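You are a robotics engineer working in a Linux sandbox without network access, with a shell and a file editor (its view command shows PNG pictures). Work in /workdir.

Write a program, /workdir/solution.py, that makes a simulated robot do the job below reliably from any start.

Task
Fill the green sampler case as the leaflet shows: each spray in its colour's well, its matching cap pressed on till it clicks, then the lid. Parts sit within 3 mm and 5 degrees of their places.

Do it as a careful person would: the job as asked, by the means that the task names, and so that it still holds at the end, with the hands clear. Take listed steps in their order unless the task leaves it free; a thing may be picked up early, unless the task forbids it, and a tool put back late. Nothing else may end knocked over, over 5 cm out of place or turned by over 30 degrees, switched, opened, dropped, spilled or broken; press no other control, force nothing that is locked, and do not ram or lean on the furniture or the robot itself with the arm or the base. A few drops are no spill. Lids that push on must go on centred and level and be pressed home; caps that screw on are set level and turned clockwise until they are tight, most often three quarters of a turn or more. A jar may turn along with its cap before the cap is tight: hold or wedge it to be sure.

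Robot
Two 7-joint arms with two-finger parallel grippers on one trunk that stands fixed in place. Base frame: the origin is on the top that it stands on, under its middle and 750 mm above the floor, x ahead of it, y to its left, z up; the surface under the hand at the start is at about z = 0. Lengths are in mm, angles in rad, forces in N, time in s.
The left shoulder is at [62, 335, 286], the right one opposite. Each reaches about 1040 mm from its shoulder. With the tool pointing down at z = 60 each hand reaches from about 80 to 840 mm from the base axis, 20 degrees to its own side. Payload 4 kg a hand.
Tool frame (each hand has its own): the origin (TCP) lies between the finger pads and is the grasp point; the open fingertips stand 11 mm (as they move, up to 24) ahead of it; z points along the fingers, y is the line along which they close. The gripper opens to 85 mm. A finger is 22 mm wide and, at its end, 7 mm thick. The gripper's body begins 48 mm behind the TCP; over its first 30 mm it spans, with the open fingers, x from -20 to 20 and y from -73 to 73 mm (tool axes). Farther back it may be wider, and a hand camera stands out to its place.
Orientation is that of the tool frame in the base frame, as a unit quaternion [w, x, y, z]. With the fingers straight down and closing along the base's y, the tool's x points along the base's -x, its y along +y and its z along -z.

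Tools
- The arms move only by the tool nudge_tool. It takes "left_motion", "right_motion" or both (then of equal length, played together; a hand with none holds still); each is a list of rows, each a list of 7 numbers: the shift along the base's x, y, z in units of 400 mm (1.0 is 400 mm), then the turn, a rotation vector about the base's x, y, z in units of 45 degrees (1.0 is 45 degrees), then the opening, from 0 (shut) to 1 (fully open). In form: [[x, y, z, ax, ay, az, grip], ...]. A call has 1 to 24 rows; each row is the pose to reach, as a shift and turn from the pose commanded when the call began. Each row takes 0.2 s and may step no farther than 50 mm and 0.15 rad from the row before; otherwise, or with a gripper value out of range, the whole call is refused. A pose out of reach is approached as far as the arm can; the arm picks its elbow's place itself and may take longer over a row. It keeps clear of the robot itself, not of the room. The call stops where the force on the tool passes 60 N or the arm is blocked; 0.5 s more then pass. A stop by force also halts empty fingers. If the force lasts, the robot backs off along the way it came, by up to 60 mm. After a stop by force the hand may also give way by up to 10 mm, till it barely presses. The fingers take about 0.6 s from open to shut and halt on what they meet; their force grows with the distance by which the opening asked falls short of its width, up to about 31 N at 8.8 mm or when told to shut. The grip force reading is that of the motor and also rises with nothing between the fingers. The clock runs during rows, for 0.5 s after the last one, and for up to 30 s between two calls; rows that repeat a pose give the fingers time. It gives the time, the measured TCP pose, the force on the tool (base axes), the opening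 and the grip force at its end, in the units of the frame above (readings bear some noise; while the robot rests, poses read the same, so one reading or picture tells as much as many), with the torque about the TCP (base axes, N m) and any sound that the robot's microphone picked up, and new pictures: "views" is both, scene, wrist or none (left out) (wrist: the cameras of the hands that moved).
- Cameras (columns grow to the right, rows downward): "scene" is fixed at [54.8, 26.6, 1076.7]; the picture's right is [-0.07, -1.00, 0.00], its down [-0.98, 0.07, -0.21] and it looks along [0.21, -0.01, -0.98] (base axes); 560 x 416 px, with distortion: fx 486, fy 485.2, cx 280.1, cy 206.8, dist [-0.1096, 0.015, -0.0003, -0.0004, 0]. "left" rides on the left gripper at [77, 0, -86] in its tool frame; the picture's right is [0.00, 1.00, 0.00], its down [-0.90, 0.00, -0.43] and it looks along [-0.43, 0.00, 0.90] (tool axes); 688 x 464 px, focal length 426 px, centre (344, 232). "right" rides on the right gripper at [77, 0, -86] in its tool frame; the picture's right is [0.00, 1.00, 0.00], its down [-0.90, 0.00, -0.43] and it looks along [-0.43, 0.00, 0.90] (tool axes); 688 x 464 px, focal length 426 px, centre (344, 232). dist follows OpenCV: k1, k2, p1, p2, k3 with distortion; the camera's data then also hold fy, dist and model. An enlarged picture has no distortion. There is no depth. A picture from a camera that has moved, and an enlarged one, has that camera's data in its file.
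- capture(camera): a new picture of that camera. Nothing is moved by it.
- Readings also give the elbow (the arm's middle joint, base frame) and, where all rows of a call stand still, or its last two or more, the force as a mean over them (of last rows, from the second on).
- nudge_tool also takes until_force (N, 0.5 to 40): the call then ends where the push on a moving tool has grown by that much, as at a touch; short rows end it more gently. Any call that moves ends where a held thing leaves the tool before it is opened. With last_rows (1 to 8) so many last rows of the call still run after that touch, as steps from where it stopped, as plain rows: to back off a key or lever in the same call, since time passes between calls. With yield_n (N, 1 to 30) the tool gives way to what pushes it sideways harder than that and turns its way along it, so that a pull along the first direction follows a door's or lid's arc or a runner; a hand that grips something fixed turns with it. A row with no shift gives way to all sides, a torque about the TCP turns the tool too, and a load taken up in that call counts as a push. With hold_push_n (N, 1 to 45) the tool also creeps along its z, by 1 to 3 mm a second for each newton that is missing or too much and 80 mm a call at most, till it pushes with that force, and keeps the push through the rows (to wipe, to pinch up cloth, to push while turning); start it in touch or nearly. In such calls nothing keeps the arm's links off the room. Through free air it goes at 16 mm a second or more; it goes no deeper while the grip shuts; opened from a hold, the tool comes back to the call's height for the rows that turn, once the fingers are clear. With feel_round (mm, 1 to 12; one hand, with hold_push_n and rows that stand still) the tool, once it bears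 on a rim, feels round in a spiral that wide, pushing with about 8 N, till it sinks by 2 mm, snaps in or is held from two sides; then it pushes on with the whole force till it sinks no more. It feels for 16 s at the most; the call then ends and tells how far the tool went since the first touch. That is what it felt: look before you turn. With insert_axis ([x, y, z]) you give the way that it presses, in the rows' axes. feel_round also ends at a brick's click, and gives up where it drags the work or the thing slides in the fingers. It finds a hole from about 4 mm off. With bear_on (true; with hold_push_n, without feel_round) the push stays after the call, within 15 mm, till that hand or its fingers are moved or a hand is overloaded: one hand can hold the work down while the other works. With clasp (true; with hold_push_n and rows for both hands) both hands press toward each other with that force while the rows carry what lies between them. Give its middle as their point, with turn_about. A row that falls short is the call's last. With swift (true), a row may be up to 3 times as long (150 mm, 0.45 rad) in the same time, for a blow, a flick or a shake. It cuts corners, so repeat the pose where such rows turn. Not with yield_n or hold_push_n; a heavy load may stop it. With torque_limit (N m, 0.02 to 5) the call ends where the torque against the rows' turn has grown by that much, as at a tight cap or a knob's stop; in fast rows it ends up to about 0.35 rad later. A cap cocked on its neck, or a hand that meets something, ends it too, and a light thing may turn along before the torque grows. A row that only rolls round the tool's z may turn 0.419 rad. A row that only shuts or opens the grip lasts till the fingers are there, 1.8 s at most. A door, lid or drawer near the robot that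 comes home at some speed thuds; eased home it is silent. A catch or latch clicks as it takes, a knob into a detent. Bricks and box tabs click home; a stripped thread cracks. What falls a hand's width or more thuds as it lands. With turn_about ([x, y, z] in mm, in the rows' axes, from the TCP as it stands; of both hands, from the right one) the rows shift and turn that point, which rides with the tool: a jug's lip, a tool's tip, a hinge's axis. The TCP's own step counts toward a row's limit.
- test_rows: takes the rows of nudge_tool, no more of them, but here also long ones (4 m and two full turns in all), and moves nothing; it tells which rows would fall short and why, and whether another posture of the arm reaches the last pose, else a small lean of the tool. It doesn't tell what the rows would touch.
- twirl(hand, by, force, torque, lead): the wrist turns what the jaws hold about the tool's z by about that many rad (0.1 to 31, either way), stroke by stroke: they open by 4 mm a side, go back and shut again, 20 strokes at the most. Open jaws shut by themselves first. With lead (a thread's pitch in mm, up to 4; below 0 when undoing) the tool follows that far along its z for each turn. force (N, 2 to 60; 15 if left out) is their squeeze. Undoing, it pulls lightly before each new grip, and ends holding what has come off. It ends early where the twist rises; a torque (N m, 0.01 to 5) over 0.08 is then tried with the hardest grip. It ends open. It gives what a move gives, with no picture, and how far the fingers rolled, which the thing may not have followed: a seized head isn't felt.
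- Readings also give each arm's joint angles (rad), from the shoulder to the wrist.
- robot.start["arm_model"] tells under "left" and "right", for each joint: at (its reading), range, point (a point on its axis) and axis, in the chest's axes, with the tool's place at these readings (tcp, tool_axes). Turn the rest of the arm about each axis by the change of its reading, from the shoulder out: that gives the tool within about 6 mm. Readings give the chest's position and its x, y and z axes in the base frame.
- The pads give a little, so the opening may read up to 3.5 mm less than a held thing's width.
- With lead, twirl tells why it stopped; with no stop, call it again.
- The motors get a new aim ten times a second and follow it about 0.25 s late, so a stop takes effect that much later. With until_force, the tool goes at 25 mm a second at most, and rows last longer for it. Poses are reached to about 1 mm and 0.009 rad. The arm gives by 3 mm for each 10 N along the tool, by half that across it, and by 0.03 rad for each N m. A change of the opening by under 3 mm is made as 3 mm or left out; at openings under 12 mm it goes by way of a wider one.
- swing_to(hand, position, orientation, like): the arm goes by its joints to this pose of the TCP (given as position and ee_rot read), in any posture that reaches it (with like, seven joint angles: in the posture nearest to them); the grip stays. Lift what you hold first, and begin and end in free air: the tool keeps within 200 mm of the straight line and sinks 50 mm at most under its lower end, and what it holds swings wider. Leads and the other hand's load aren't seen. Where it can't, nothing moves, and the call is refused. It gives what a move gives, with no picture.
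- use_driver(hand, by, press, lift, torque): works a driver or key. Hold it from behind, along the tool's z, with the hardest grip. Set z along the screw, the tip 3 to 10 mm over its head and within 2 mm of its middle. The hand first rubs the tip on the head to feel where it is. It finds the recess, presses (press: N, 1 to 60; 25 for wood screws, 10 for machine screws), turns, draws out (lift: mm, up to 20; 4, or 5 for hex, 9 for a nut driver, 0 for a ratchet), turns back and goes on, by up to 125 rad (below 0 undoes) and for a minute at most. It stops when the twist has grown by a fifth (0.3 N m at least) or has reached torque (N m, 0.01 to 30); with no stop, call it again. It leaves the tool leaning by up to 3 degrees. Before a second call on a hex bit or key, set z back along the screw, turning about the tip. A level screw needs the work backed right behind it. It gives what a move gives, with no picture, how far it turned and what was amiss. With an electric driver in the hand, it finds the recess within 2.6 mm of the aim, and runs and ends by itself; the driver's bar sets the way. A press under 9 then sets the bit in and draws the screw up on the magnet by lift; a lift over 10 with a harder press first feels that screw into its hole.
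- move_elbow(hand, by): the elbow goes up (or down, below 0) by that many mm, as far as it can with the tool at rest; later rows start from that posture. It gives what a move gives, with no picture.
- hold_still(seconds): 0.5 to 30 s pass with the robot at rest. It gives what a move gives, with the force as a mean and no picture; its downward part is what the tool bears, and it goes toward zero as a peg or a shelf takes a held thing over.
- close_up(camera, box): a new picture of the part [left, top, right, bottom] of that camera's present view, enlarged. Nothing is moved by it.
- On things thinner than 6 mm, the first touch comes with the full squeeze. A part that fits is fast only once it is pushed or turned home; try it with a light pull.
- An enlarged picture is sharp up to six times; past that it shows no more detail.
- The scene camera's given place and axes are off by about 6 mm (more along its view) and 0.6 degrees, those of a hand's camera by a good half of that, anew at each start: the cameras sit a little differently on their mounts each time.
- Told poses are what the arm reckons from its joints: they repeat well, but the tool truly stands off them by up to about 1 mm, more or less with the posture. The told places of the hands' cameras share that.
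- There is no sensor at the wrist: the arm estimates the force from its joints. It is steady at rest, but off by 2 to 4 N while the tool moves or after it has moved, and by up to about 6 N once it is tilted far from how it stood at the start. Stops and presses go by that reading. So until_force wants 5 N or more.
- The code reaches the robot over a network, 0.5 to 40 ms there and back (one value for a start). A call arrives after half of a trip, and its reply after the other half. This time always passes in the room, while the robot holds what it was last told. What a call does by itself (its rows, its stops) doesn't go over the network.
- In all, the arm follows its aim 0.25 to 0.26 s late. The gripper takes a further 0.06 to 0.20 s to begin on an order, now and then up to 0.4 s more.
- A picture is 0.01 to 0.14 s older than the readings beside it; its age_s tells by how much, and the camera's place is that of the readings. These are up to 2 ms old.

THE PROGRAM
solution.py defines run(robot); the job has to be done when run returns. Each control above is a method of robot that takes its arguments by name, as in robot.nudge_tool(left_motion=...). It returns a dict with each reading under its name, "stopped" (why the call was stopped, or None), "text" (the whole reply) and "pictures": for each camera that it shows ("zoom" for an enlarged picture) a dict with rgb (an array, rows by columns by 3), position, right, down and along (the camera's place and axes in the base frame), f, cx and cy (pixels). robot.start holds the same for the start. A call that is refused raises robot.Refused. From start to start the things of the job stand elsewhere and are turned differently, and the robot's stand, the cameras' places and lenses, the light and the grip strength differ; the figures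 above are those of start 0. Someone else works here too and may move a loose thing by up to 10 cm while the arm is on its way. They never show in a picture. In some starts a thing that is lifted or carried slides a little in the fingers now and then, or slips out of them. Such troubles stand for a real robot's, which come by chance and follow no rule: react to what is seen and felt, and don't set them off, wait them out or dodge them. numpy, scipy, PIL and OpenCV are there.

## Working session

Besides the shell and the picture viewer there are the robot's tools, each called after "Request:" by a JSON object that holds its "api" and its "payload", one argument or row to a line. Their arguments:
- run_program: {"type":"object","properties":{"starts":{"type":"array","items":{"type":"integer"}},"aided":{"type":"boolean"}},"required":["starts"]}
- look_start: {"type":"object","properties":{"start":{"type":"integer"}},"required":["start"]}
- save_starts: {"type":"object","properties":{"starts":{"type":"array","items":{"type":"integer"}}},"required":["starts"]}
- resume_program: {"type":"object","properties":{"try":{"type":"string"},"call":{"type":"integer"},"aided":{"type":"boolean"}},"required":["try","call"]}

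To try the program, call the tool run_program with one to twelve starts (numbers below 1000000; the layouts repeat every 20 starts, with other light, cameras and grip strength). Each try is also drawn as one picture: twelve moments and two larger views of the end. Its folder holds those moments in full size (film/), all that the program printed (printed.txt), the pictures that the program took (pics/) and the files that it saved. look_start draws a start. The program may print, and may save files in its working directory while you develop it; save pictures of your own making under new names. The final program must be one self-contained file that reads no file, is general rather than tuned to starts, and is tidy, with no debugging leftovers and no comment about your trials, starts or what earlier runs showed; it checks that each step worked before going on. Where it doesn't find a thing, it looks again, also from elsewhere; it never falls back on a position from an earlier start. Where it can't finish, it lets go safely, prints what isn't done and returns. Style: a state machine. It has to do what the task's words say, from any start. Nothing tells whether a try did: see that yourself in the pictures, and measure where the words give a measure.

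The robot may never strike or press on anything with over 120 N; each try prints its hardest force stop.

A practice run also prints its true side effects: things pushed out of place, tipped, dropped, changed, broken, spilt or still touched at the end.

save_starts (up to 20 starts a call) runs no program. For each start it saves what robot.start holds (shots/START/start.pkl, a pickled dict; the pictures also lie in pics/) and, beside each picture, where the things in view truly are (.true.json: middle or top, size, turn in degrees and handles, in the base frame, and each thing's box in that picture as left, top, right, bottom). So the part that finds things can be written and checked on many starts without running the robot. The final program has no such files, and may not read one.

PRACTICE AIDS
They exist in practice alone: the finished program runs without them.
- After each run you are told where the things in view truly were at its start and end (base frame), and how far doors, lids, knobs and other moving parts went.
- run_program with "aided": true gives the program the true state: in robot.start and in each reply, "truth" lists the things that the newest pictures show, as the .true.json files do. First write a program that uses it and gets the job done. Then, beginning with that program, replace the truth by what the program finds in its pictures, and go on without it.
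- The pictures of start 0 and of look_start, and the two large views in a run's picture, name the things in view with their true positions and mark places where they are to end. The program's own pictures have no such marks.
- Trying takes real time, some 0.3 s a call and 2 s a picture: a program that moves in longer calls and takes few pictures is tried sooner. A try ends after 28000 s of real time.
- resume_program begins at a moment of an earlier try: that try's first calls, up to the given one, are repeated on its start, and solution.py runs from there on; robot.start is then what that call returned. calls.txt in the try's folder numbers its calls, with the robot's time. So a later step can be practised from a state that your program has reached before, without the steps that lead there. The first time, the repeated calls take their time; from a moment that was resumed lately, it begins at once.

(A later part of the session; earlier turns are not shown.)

Request:
{"api": "run_program", "payload": {
  "starts": [191,192,193,194,195,196,197,198,199,206]
}}

```text
start 191: the program ran to its end; ended at 933 s after 486 calls; force stops 0; side effects: none; picture: runs/066_start191/film.png
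truly, at the start (base frame, mm): sampler case middle [317.0, -2.0, 25.0], turned -56.0 degrees; foam insert middle [324.0, 225.0, 32.0], turned 132.0 degrees; sampler lid middle [335.0, -222.0, 44.0], turned 15.0 degrees; yellow sample spray middle [224.0, 156.0, 44.0], turned -90.0 degrees; pink sample spray middle [224.0, 300.0, 44.0], turned -90.0 degrees; purple sample spray middle [224.0, 108.0, 44.0], turned -90.0 degrees; blue sample spray middle [224.0, 252.0, 44.0], turned -90.0 degrees; orange sample spray middle [224.0, 204.0, 44.0], turned -90.0 degrees; yellow spray cap middle [216.0, -316.0, 18.0], turned 74.0 degrees; pink spray cap middle [186.0, -264.0, 18.0], turned 59.0 degrees; purple spray cap middle [426.0, -298.0, 11.0], turned 12.0 degrees; blue spray cap middle [322.0, -359.0, 9.0], turned -59.0 degrees; orange spray cap middle [221.0, -116.0, 18.0], turned 82.0 degrees; sampler leaflet middle [551.0, -89.0, 133.0], turned -90.0 degrees; sampler kit board middle [281.0, 0.0, 11.0], turned -90.0 degrees
truly, at the end (base frame, mm): sampler case middle [320.0, 0.0, 25.0], turned -56.0 degrees; foam insert middle [321.0, 0.0, 35.0], turned 124.0 degrees; sampler lid middle [322.0, -1.0, 76.0], turned 124.0 degrees; yellow sample spray middle [357.0, -54.0, 67.0], turned -2.0 degrees; pink sample spray middle [339.0, -28.0, 67.0], turned 97.0 degrees; purple sample spray middle [321.0, 0.0, 67.0], turned -176.0 degrees; blue sample spray middle [304.0, 27.0, 67.0], turned -80.0 degrees; orange sample spray middle [285.0, 53.0, 67.0], turned -136.0 degrees; yellow spray cap middle [357.0, -54.0, 95.0], turned -111.0 degrees; pink spray cap middle [339.0, -28.0, 95.0], turned -156.0 degrees; purple spray cap middle [321.0, 0.0, 95.0], turned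 49.0 degrees; blue spray cap middle [304.0, 27.0, 95.0], turned 127.0 degrees; orange spray cap middle [285.0, 53.0, 95.0], turned 168.0 degrees
The sampler case is filled and closed.

start 192: the program ran to its end; ended at 856 s after 466 calls; force stops 0; side effects: none; picture: runs/066_start192/film.png
truly, at the start (base frame, mm): sampler case middle [363.0, 16.0, 25.0], turned -96.0 degrees; foam insert middle [405.0, 352.0, 32.0], turned -14.0 degrees; sampler lid middle [403.0, -193.0, 44.0], turned -91.0 degrees; yellow sample spray middle [272.0, 201.0, 44.0], turned -91.0 degrees; pink sample spray middle [276.0, 345.0, 44.0], turned -91.0 degrees; purple sample spray middle [271.0, 153.0, 44.0], turned -91.0 degrees; blue sample spray middle [275.0, 297.0, 44.0], turned -91.0 degrees; orange sample spray middle [273.0, 249.0, 44.0], turned -91.0 degrees; yellow spray cap middle [305.0, 159.0, 18.0], turned 91.0 degrees; pink spray cap middle [242.0, -333.0, 9.0], turned 46.0 degrees; purple spray cap middle [334.0, -282.0, 18.0], turned 64.0 degrees; blue spray cap middle [476.0, -281.0, 9.0], turned -51.0 degrees; orange spray cap middle [169.0, -265.0, 8.0], turned 139.0 degrees; sampler leaflet middle [626.0, 88.0, 133.0], turned -92.0 degrees; sampler kit board middle [326.0, 44.0, 11.0], turned -91.0 degrees
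truly, at the end (base frame, mm): sampler case middle [359.0, 14.0, 25.0], turned -96.0 degrees; foam insert middle [358.0, 15.0, 35.0], turned -96.0 degrees; sampler lid middle [358.0, 15.0, 76.0], turned 84.0 degrees; yellow sample spray middle [364.0, 78.0, 67.0], turned -9.0 degrees; pink sample spray middle [361.0, 46.0, 67.0], turned 158.0 degrees; purple sample spray middle [358.0, 14.0, 67.0], turned -96.0 degrees; blue sample spray middle [355.0, -17.0, 67.0], turned 156.0 degrees; orange sample spray middle [352.0, -50.0, 67.0], turned -171.0 degrees; yellow spray cap middle [364.0, 78.0, 95.0], turned 89.0 degrees; pink spray cap middle [361.0, 46.0, 95.0], turned -110.0 degrees; purple spray cap middle [358.0, 14.0, 95.0], turned -81.0 degrees; blue spray cap middle [355.0, -17.0, 95.0], turned -168.0 degrees; orange spray cap middle [352.0, -50.0, 95.0], turned -1.0 degrees
The sampler case is filled and closed.

start 193: the program ran to its end; ended at 882 s after 472 calls; force stops 0; side effects: none; picture: runs/066_start193/film.png
truly, at the start (base frame, mm): sampler case middle [368.0, 20.0, 25.0], turned 177.0 degrees; foam insert middle [397.0, 360.0, 32.0], turned -116.0 degrees; sampler lid middle [415.0, -188.0, 44.0], turned -88.0 degrees; yellow sample spray middle [262.0, 199.0, 44.0], turned -88.0 degrees; pink sample spray middle [257.0, 343.0, 44.0], turned -88.0 degrees; purple sample spray middle [264.0, 151.0, 44.0], turned -88.0 degrees; blue sample spray middle [259.0, 295.0, 44.0], turned -88.0 degrees; orange sample spray middle [261.0, 247.0, 44.0], turned -88.0 degrees; yellow spray cap middle [324.0, -246.0, 18.0], turned -54.0 degrees; pink spray cap middle [278.0, -309.0, 9.0], turned -13.0 degrees; purple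 spray cap middle [224.0, 173.0, 18.0], turned -60.0 degrees; blue spray cap middle [345.0, -150.0, 18.0], turned -131.0 degrees; orange spray cap middle [223.0, -240.0, 18.0], turned 12.0 degrees; sampler leaflet middle [600.0, 107.0, 133.0], turned -93.0 degrees; sampler kit board middle [325.0, 45.0, 11.0], turned -88.0 degrees
truly, at the end (base frame, mm): sampler case middle [373.0, 16.0, 25.0], turned 177.0 degrees; foam insert middle [372.0, 15.0, 35.0], turned -3.0 degrees; sampler lid middle [373.0, 15.0, 76.0], turned 177.0 degrees; yellow sample spray middle [308.0, 19.0, 67.0], turned -69.0 degrees; pink sample spray middle [341.0, 16.0, 67.0], turned -138.0 degrees; purple sample spray middle [372.0, 15.0, 67.0], turned -11.0 degrees; blue sample spray middle [405.0, 14.0, 67.0], turned -99.0 degrees; orange sample spray middle [437.0, 11.0, 67.0], turned -101.0 degrees; yellow spray cap middle [308.0, 19.0, 95.0], turned 162.0 degrees; pink spray cap middle [341.0, 16.0, 95.0], turned 12.0 degrees; purple spray cap middle [372.0, 15.0, 95.0], turned -17.0 degrees; blue spray cap middle [405.0, 14.0, 95.0], turned 72.0 degrees; orange spray cap middle [437.0, 11.0, 95.0], turned 72.0 degrees
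The sampler case is filled and closed.

start 194: the program ran to its end; ended at 854 s after 451 calls; force stops 0; side effects: none; picture: runs/066_start194/film.png
truly, at the start (base frame, mm): sampler case middle [382.0, 42.0, 25.0], turned -132.0 degrees; foam insert middle [394.0, 206.0, 32.0], turned 144.0 degrees; sampler lid middle [405.0, -209.0, 44.0], turned -74.0 degrees; yellow sample spray middle [274.0, 200.0, 44.0], turned -90.0 degrees; pink sample spray middle [274.0, 344.0, 44.0], turned -90.0 degrees; purple sample spray middle [274.0, 152.0, 44.0], turned -90.0 degrees; blue sample spray middle [274.0, 296.0, 44.0], turned -90.0 degrees; orange sample spray middle [274.0, 248.0, 44.0], turned -90.0 degrees; yellow spray cap middle [250.0, -140.0, 18.0], turned -48.0 degrees; pink spray cap middle [233.0, -322.0, 9.0], turned 1.0 degrees; purple spray cap middle [186.0, -113.0, 11.0], turned 135.0 degrees; blue spray cap middle [185.0, -221.0, 8.0], turned 175.0 degrees; orange spray cap middle [318.0, -175.0, 18.0], turned 11.0 degrees; sampler leaflet middle [607.0, 32.0, 133.0], turned -87.0 degrees; sampler kit board middle [331.0, 44.0, 11.0], turned -90.0 degrees
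truly, at the end (base frame, mm): sampler case middle [388.0, 47.0, 25.0], turned -132.0 degrees; foam insert middle [388.0, 48.0, 35.0], turned 48.0 degrees; sampler lid middle [388.0, 48.0, 76.0], turned 48.0 degrees; yellow sample spray middle [346.0, 0.0, 67.0], turned -57.0 degrees; pink sample spray middle [367.0, 24.0, 67.0], turned -62.0 degrees; purple sample spray middle [388.0, 48.0, 67.0], turned 51.0 degrees; blue sample spray middle [410.0, 72.0, 67.0], turned -54.0 degrees; orange sample spray middle [432.0, 96.0, 67.0], turned -21.0 degrees; yellow spray cap middle [346.0, 0.0, 95.0], turned -147.0 degrees; pink spray cap middle [367.0, 24.0, 95.0], turned 34.0 degrees; purple spray cap middle [388.0, 48.0, 95.0], turned 124.0 degrees; blue spray cap middle [410.0, 72.0, 95.0], turned 32.0 degrees; orange spray cap middle [432.0, 96.0, 95.0], turned 53.0 degrees
The sampler case is filled and closed.

start 195: the program ran to its end; ended at 826 s after 443 calls; force stops 0; side effects: none; picture: runs/066_start195/film.png
truly, at the start (base frame, mm): sampler case middle [223.0, 21.0, 25.0], turned 136.0 degrees; foam insert middle [351.0, 231.0, 32.0], turned 94.0 degrees; sampler lid middle [364.0, -205.0, 44.0], turned -91.0 degrees; yellow sample spray middle [229.0, 188.0, 44.0], turned -91.0 degrees; pink sample spray middle [231.0, 332.0, 44.0], turned -91.0 degrees; purple sample spray middle [229.0, 140.0, 44.0], turned -91.0 degrees; blue sample spray middle [231.0, 284.0, 44.0], turned -91.0 degrees; orange sample spray middle [230.0, 236.0, 44.0], turned -91.0 degrees; yellow spray cap middle [214.0, -168.0, 18.0], turned 20.0 degrees; pink spray cap middle [299.0, -303.0, 18.0], turned 17.0 degrees; purple spray cap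 middle [257.0, -111.0, 18.0], turned 6.0 degrees; blue spray cap middle [173.0, -117.0, 18.0], turned -108.0 degrees; orange spray cap middle [125.0, -277.0, 11.0], turned 161.0 degrees; sampler leaflet middle [548.0, -16.0, 133.0], turned -90.0 degrees; sampler kit board middle [285.0, 31.0, 11.0], turned -91.0 degrees
truly, at the end (base frame, mm): sampler case middle [217.0, 21.0, 25.0], turned 136.0 degrees; foam insert middle [216.0, 21.0, 35.0], turned 136.0 degrees; sampler lid middle [215.0, 21.0, 76.0], turned 136.0 degrees; yellow sample spray middle [262.0, -24.0, 67.0], turned -32.0 degrees; pink sample spray middle [237.0, -1.0, 67.0], turned 121.0 degrees; purple sample spray middle [215.0, 21.0, 67.0], turned -142.0 degrees; blue sample spray middle [193.0, 43.0, 67.0], turned -66.0 degrees; orange sample spray middle [170.0, 65.0, 67.0], turned -131.0 degrees; yellow spray cap middle [262.0, -24.0, 95.0], turned -11.0 degrees; pink spray cap middle [237.0, -1.0, 95.0], turned 151.0 degrees; purple spray cap middle [215.0, 21.0, 95.0], turned 151.0 degrees; blue spray cap middle [193.0, 43.0, 95.0], turned 41.0 degrees; orange spray cap middle [170.0, 65.0, 95.0], turned -109.0 degrees
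The sampler case is filled and closed.

start 196: the program ran to its end; ended at 795 s after 422 calls; force stops 0; side effects: none; picture: runs/066_start196/film.png
truly, at the start (base frame, mm): sampler case middle [262.0, -9.0, 25.0], turned -15.0 degrees; foam insert middle [417.0, 302.0, 32.0], turned 93.0 degrees; sampler lid middle [414.0, -153.0, 44.0], turned 81.0 degrees; yellow sample spray middle [259.0, 202.0, 44.0], turned -91.0 degrees; pink sample spray middle [261.0, 346.0, 44.0], turned -91.0 degrees; purple sample spray middle [258.0, 154.0, 44.0], turned -91.0 degrees; blue sample spray middle [260.0, 298.0, 44.0], turned -91.0 degrees; orange sample spray middle [260.0, 250.0, 44.0], turned -91.0 degrees; yellow spray cap middle [334.0, 206.0, 18.0], turned -160.0 degrees; pink spray cap middle [301.0, -269.0, 18.0], turned 156.0 degrees; purple spray cap middle [287.0, -90.0, 18.0], turned 148.0 degrees; blue spray cap middle [228.0, -308.0, 9.0], turned 101.0 degrees; orange spray cap middle [359.0, -317.0, 9.0], turned -59.0 degrees; sampler leaflet middle [585.0, 76.0, 133.0], turned -86.0 degrees; sampler kit board middle [314.0, 45.0, 11.0], turned -91.0 degrees
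truly, at the end (base frame, mm): sampler case middle [272.0, -9.0, 25.0], turned -15.0 degrees; foam insert middle [273.0, -9.0, 35.0], turned -15.0 degrees; sampler lid middle [273.0, -9.0, 76.0], turned 165.0 degrees; yellow sample spray middle [211.0, 7.0, 67.0], turned 56.0 degrees; pink sample spray middle [242.0, -1.0, 67.0], turned -150.0 degrees; purple sample spray middle [274.0, -9.0, 67.0], turned -29.0 degrees; blue sample spray middle [305.0, -16.0, 67.0], turned -143.0 degrees; orange sample spray middle [336.0, -25.0, 67.0], turned -85.0 degrees; yellow spray cap middle [211.0, 7.0, 95.0], turned 40.0 degrees; pink spray cap middle [242.0, -1.0, 95.0], turned 1.0 degrees; purple spray cap middle [274.0, -9.0, 95.0], turned 1.0 degrees; blue spray cap middle [305.0, -16.0, 95.0], turned 10.0 degrees; orange spray cap middle [336.0, -25.0, 95.0], turned -91.0 degrees
The sampler case is filled and closed.

start 197: the program ran to its end; ended at 797 s after 433 calls; force stops 0; side effects: none; picture: runs/066_start197/film.png
truly, at the start (base frame, mm): sampler case middle [286.0, 78.0, 25.0], turned -24.0 degrees; foam insert middle [457.0, 355.0, 32.0], turned -141.0 degrees; sampler lid middle [480.0, -220.0, 43.0], turned -14.0 degrees; yellow sample spray middle [273.0, 206.0, 44.0], turned -90.0 degrees; pink sample spray middle [273.0, 350.0, 44.0], turned -90.0 degrees; purple sample spray middle [273.0, 158.0, 44.0], turned -90.0 degrees; blue sample spray middle [273.0, 302.0, 44.0], turned -90.0 degrees; orange sample spray middle [273.0, 254.0, 44.0], turned -90.0 degrees; yellow spray cap middle [363.0, -107.0, 18.0], turned 107.0 degrees; pink spray cap middle [447.0, -346.0, 9.0], turned -27.0 degrees; purple spray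 cap middle [204.0, 192.0, 18.0], turned -148.0 degrees; blue spray cap middle [291.0, -311.0, 9.0], turned 173.0 degrees; orange spray cap middle [325.0, -207.0, 18.0], turned -72.0 degrees; sampler leaflet middle [594.0, 53.0, 133.0], turned -88.0 degrees; sampler kit board middle [331.0, 50.0, 11.0], turned -90.0 degrees
truly, at the end (base frame, mm): sampler case middle [295.0, 78.0, 25.0], turned -23.0 degrees; foam insert middle [296.0, 78.0, 35.0], turned -23.0 degrees; sampler lid middle [297.0, 78.0, 76.0], turned -23.0 degrees; yellow sample spray middle [238.0, 103.0, 67.0], turned -69.0 degrees; pink sample spray middle [268.0, 91.0, 67.0], turned -128.0 degrees; purple sample spray middle [297.0, 78.0, 67.0], turned -126.0 degrees; blue sample spray middle [327.0, 66.0, 67.0], turned -131.0 degrees; orange sample spray middle [356.0, 54.0, 67.0], turned -85.0 degrees; yellow spray cap middle [238.0, 103.0, 95.0], turned 141.0 degrees; pink spray cap middle [268.0, 91.0, 95.0], turned 20.0 degrees; purple spray cap middle [297.0, 78.0, 95.0], turned -8.0 degrees; blue spray cap middle [327.0, 66.0, 95.0], turned -15.0 degrees; orange spray cap middle [356.0, 54.0, 95.0], turned -8.0 degrees
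Trouble: the blue cap is not where it was.
The sampler case is filled and closed.

start 198: the program ran to its end; ended at 860 s after 469 calls; force stops 0; side effects: none; picture: runs/066_start198/film.png
truly, at the start (base frame, mm): sampler case middle [370.0, 17.0, 25.0], turned -171.0 degrees; foam insert middle [407.0, 343.0, 32.0], turned -165.0 degrees; sampler lid middle [491.0, -215.0, 42.0], turned 177.0 degrees; yellow sample spray middle [274.0, 206.0, 44.0], turned -90.0 degrees; pink sample spray middle [274.0, 350.0, 44.0], turned -90.0 degrees; purple sample spray middle [274.0, 158.0, 44.0], turned -90.0 degrees; blue sample spray middle [274.0, 302.0, 44.0], turned -90.0 degrees; orange sample spray middle [274.0, 254.0, 44.0], turned -90.0 degrees; yellow spray cap middle [289.0, -279.0, 18.0], turned 50.0 degrees; pink spray cap middle [327.0, -313.0, 9.0], turned 131.0 degrees; blue spray cap middle [181.0, -89.0, 9.0], turned -75.0 degrees; orange spray cap middle [228.0, -120.0, 18.0], turned 116.0 degrees; sampler leaflet middle [621.0, 64.0, 133.0], turned -87.0 degrees; sampler kit board middle [331.0, 50.0, 11.0], turned -90.0 degrees
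truly, at the end (base frame, mm): sampler case middle [375.0, 15.0, 25.0], turned -171.0 degrees; foam insert middle [375.0, 14.0, 35.0], turned 9.0 degrees; sampler lid middle [374.0, 14.0, 76.0], turned -171.0 degrees; yellow sample spray middle [311.0, 4.0, 67.0], turned -35.0 degrees; pink sample spray middle [343.0, 9.0, 67.0], turned -101.0 degrees; purple sample spray middle [375.0, 14.0, 67.0], turned 11.0 degrees; blue sample spray middle [407.0, 19.0, 67.0], turned -90.0 degrees; orange sample spray middle [439.0, 25.0, 67.0], turned -65.0 degrees; yellow spray cap middle [311.0, 4.0, 95.0], turned -167.0 degrees; pink spray cap middle [343.0, 9.0, 95.0], turned 10.0 degrees; purple spray cap middle [375.0, 14.0, 95.0], turned -28.0 degrees; blue spray cap middle [407.0, 19.0, 95.0], turned -6.0 degrees; orange spray cap middle [439.0, 25.0, 95.0], turned -16.0 degrees
Trouble: the yellow cap did not go home.
Trouble: the pink cap did not go home.
The sampler case is filled and closed.

start 199: the program ran to its end; ended at 769 s after 423 calls; force stops 0; side effects: none; picture: runs/066_start199/film.png
truly, at the start (base frame, mm): sampler case middle [318.0, 13.0, 25.0], turned -89.0 degrees; foam insert middle [366.0, 270.0, 32.0], turned 62.0 degrees; sampler lid middle [397.0, -221.0, 44.0], turned -89.0 degrees; yellow sample spray middle [250.0, 168.0, 44.0], turned -89.0 degrees; pink sample spray middle [247.0, 312.0, 44.0], turned -89.0 degrees; purple sample spray middle [251.0, 120.0, 44.0], turned -89.0 degrees; blue sample spray middle [248.0, 264.0, 44.0], turned -89.0 degrees; orange sample spray middle [249.0, 216.0, 44.0], turned -89.0 degrees; yellow spray cap middle [200.0, -252.0, 18.0], turned -1.0 degrees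; pink spray cap middle [335.0, -110.0, 18.0], turned 71.0 degrees; purple spray cap middle [199.0, -202.0, 18.0], turned 57.0 degrees; blue spray cap middle [315.0, -220.0, 18.0], turned 63.0 degrees; orange spray cap middle [311.0, -355.0, 9.0], turned -132.0 degrees; sampler kit board middle [310.0, 13.0, 11.0], turned -89.0 degrees; sampler leaflet middle [623.0, -67.0, 133.0], turned -91.0 degrees
truly, at the end (base frame, mm): sampler case middle [317.0, 20.0, 25.0], turned -89.0 degrees; foam insert middle [316.0, 21.0, 35.0], turned 91.0 degrees; sampler lid middle [316.0, 22.0, 76.0], turned 91.0 degrees; yellow sample spray middle [317.0, -43.0, 67.0], turned -161.0 degrees; pink sample spray middle [317.0, -10.0, 67.0], turned 59.0 degrees; purple sample spray middle [316.0, 21.0, 67.0], turned 166.0 degrees; blue sample spray middle [316.0, 54.0, 67.0], turned -69.0 degrees; orange sample spray middle [315.0, 85.0, 67.0], turned -65.0 degrees; yellow spray cap middle [317.0, -43.0, 95.0], turned -133.0 degrees; pink spray cap middle [317.0, -10.0, 95.0], turned 76.0 degrees; purple spray cap middle [316.0, 21.0, 95.0], turned 77.0 degrees; blue spray cap middle [316.0, 54.0, 95.0], turned 76.0 degrees; orange spray cap middle [315.0, 85.0, 95.0], turned -108.0 degrees
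Trouble: the blue cap did not go home.
The sampler case is filled and closed.

start 206: the program ran to its end; ended at 913 s after 509 calls; force stops 0; side effects: none; picture: runs/066_start206/film.png
truly, at the start (base frame, mm): sampler case middle [378.0, 52.0, 25.0], turned 93.0 degrees; foam insert middle [406.0, 319.0, 32.0], turned 99.0 degrees; sampler lid middle [384.0, -212.0, 44.0], turned -94.0 degrees; yellow sample spray middle [271.0, 159.0, 44.0], turned -89.0 degrees; pink sample spray middle [269.0, 303.0, 44.0], turned -89.0 degrees; purple sample spray middle [272.0, 111.0, 44.0], turned -89.0 degrees; blue sample spray middle [270.0, 255.0, 44.0], turned -89.0 degrees; orange sample spray middle [271.0, 207.0, 44.0], turned -89.0 degrees; yellow spray cap middle [182.0, -126.0, 8.0], turned -163.0 degrees; pink spray cap middle [326.0, -379.0, 8.0], turned -13.0 degrees; purple spray cap middle [452.0, -319.0, 18.0], turned 90.0 degrees; orange spray cap middle [391.0, -347.0, 8.0], turned -123.0 degrees; sampler leaflet middle [593.0, 89.0, 133.0], turned -88.0 degrees; sampler kit board middle [332.0, 5.0, 11.0], turned -89.0 degrees
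truly, at the end (base frame, mm): sampler case middle [376.0, 47.0, 25.0], turned 93.0 degrees; foam insert middle [376.0, 48.0, 35.0], turned -87.0 degrees; sampler lid middle [376.0, 48.0, 76.0], turned 93.0 degrees; yellow sample spray middle [372.0, 111.0, 67.0], turned -96.0 degrees; pink sample spray middle [373.0, 80.0, 67.0], turned 150.0 degrees; purple sample spray middle [376.0, 48.0, 67.0], turned -48.0 degrees; blue sample spray middle [378.0, 15.0, 67.0], turned 176.0 degrees; orange sample spray middle [379.0, -16.0, 67.0], turned -145.0 degrees; yellow spray cap middle [372.0, 111.0, 95.0], turned 143.0 degrees; pink spray cap middle [373.0, 80.0, 95.0], turned 78.0 degrees; purple spray cap middle [376.0, 48.0, 95.0], turned -71.0 degrees; blue spray cap middle [378.0, 15.0, 95.0], turned 168.0 degrees; orange spray cap middle [379.0, -16.0, 95.0], turned -71.0 degrees
Trouble: the left arm stopped short (stopped in row 6 (left hand): the held thing left the tool; the commanded pose is now the measured one).
Trouble: the yellow cap did not go home.
Trouble: the right arm could not rise (stopped in row 4 (right hand): the held thing left the tool; the commanded pose is now the measured one).
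Trouble: the right arm finds no free way.
The sampler case is filled and closed.
```

```bash
cd /workdir && md5sum solution.py my/solution_063.py runs/066_start206/solution.py && for d in runs/063_* runs/064_* runs/066_*; do cat $d/printed.txt | sed "s|^|${d##*start} |"; done > my/all.txt; echo "closed: $(grep -c 'filled and closed' my/all.txt)"; for k in "left the tool" "did not go home" "not where it was" "no free way" "out of reach" "way down"; do echo "$k: $(grep -c "$k" my/all.txt) times, in $(grep "$k" my/all.txt | cut -d' ' -f1 | sort -u | tr '\n' ' ')"; done
```

```text
732c568ddacdada9942f1b82d6149985  solution.py
732c568ddacdada9942f1b82d6149985  my/solution_063.py
732c568ddacdada9942f1b82d6149985  runs/066_start206/solution.py
closed: 34
left the tool: 6 times, in 167 169 181 206 
did not go home: 12 times, in 169 173 176 178 180 182 189 198 199 206 
not where it was: 10 times, in 172 173 174 183 185 186 190 197 
no free way: 2 times, in 187 206 
out of reach: 1 times, in 183 
way down: 0 times, in 
```

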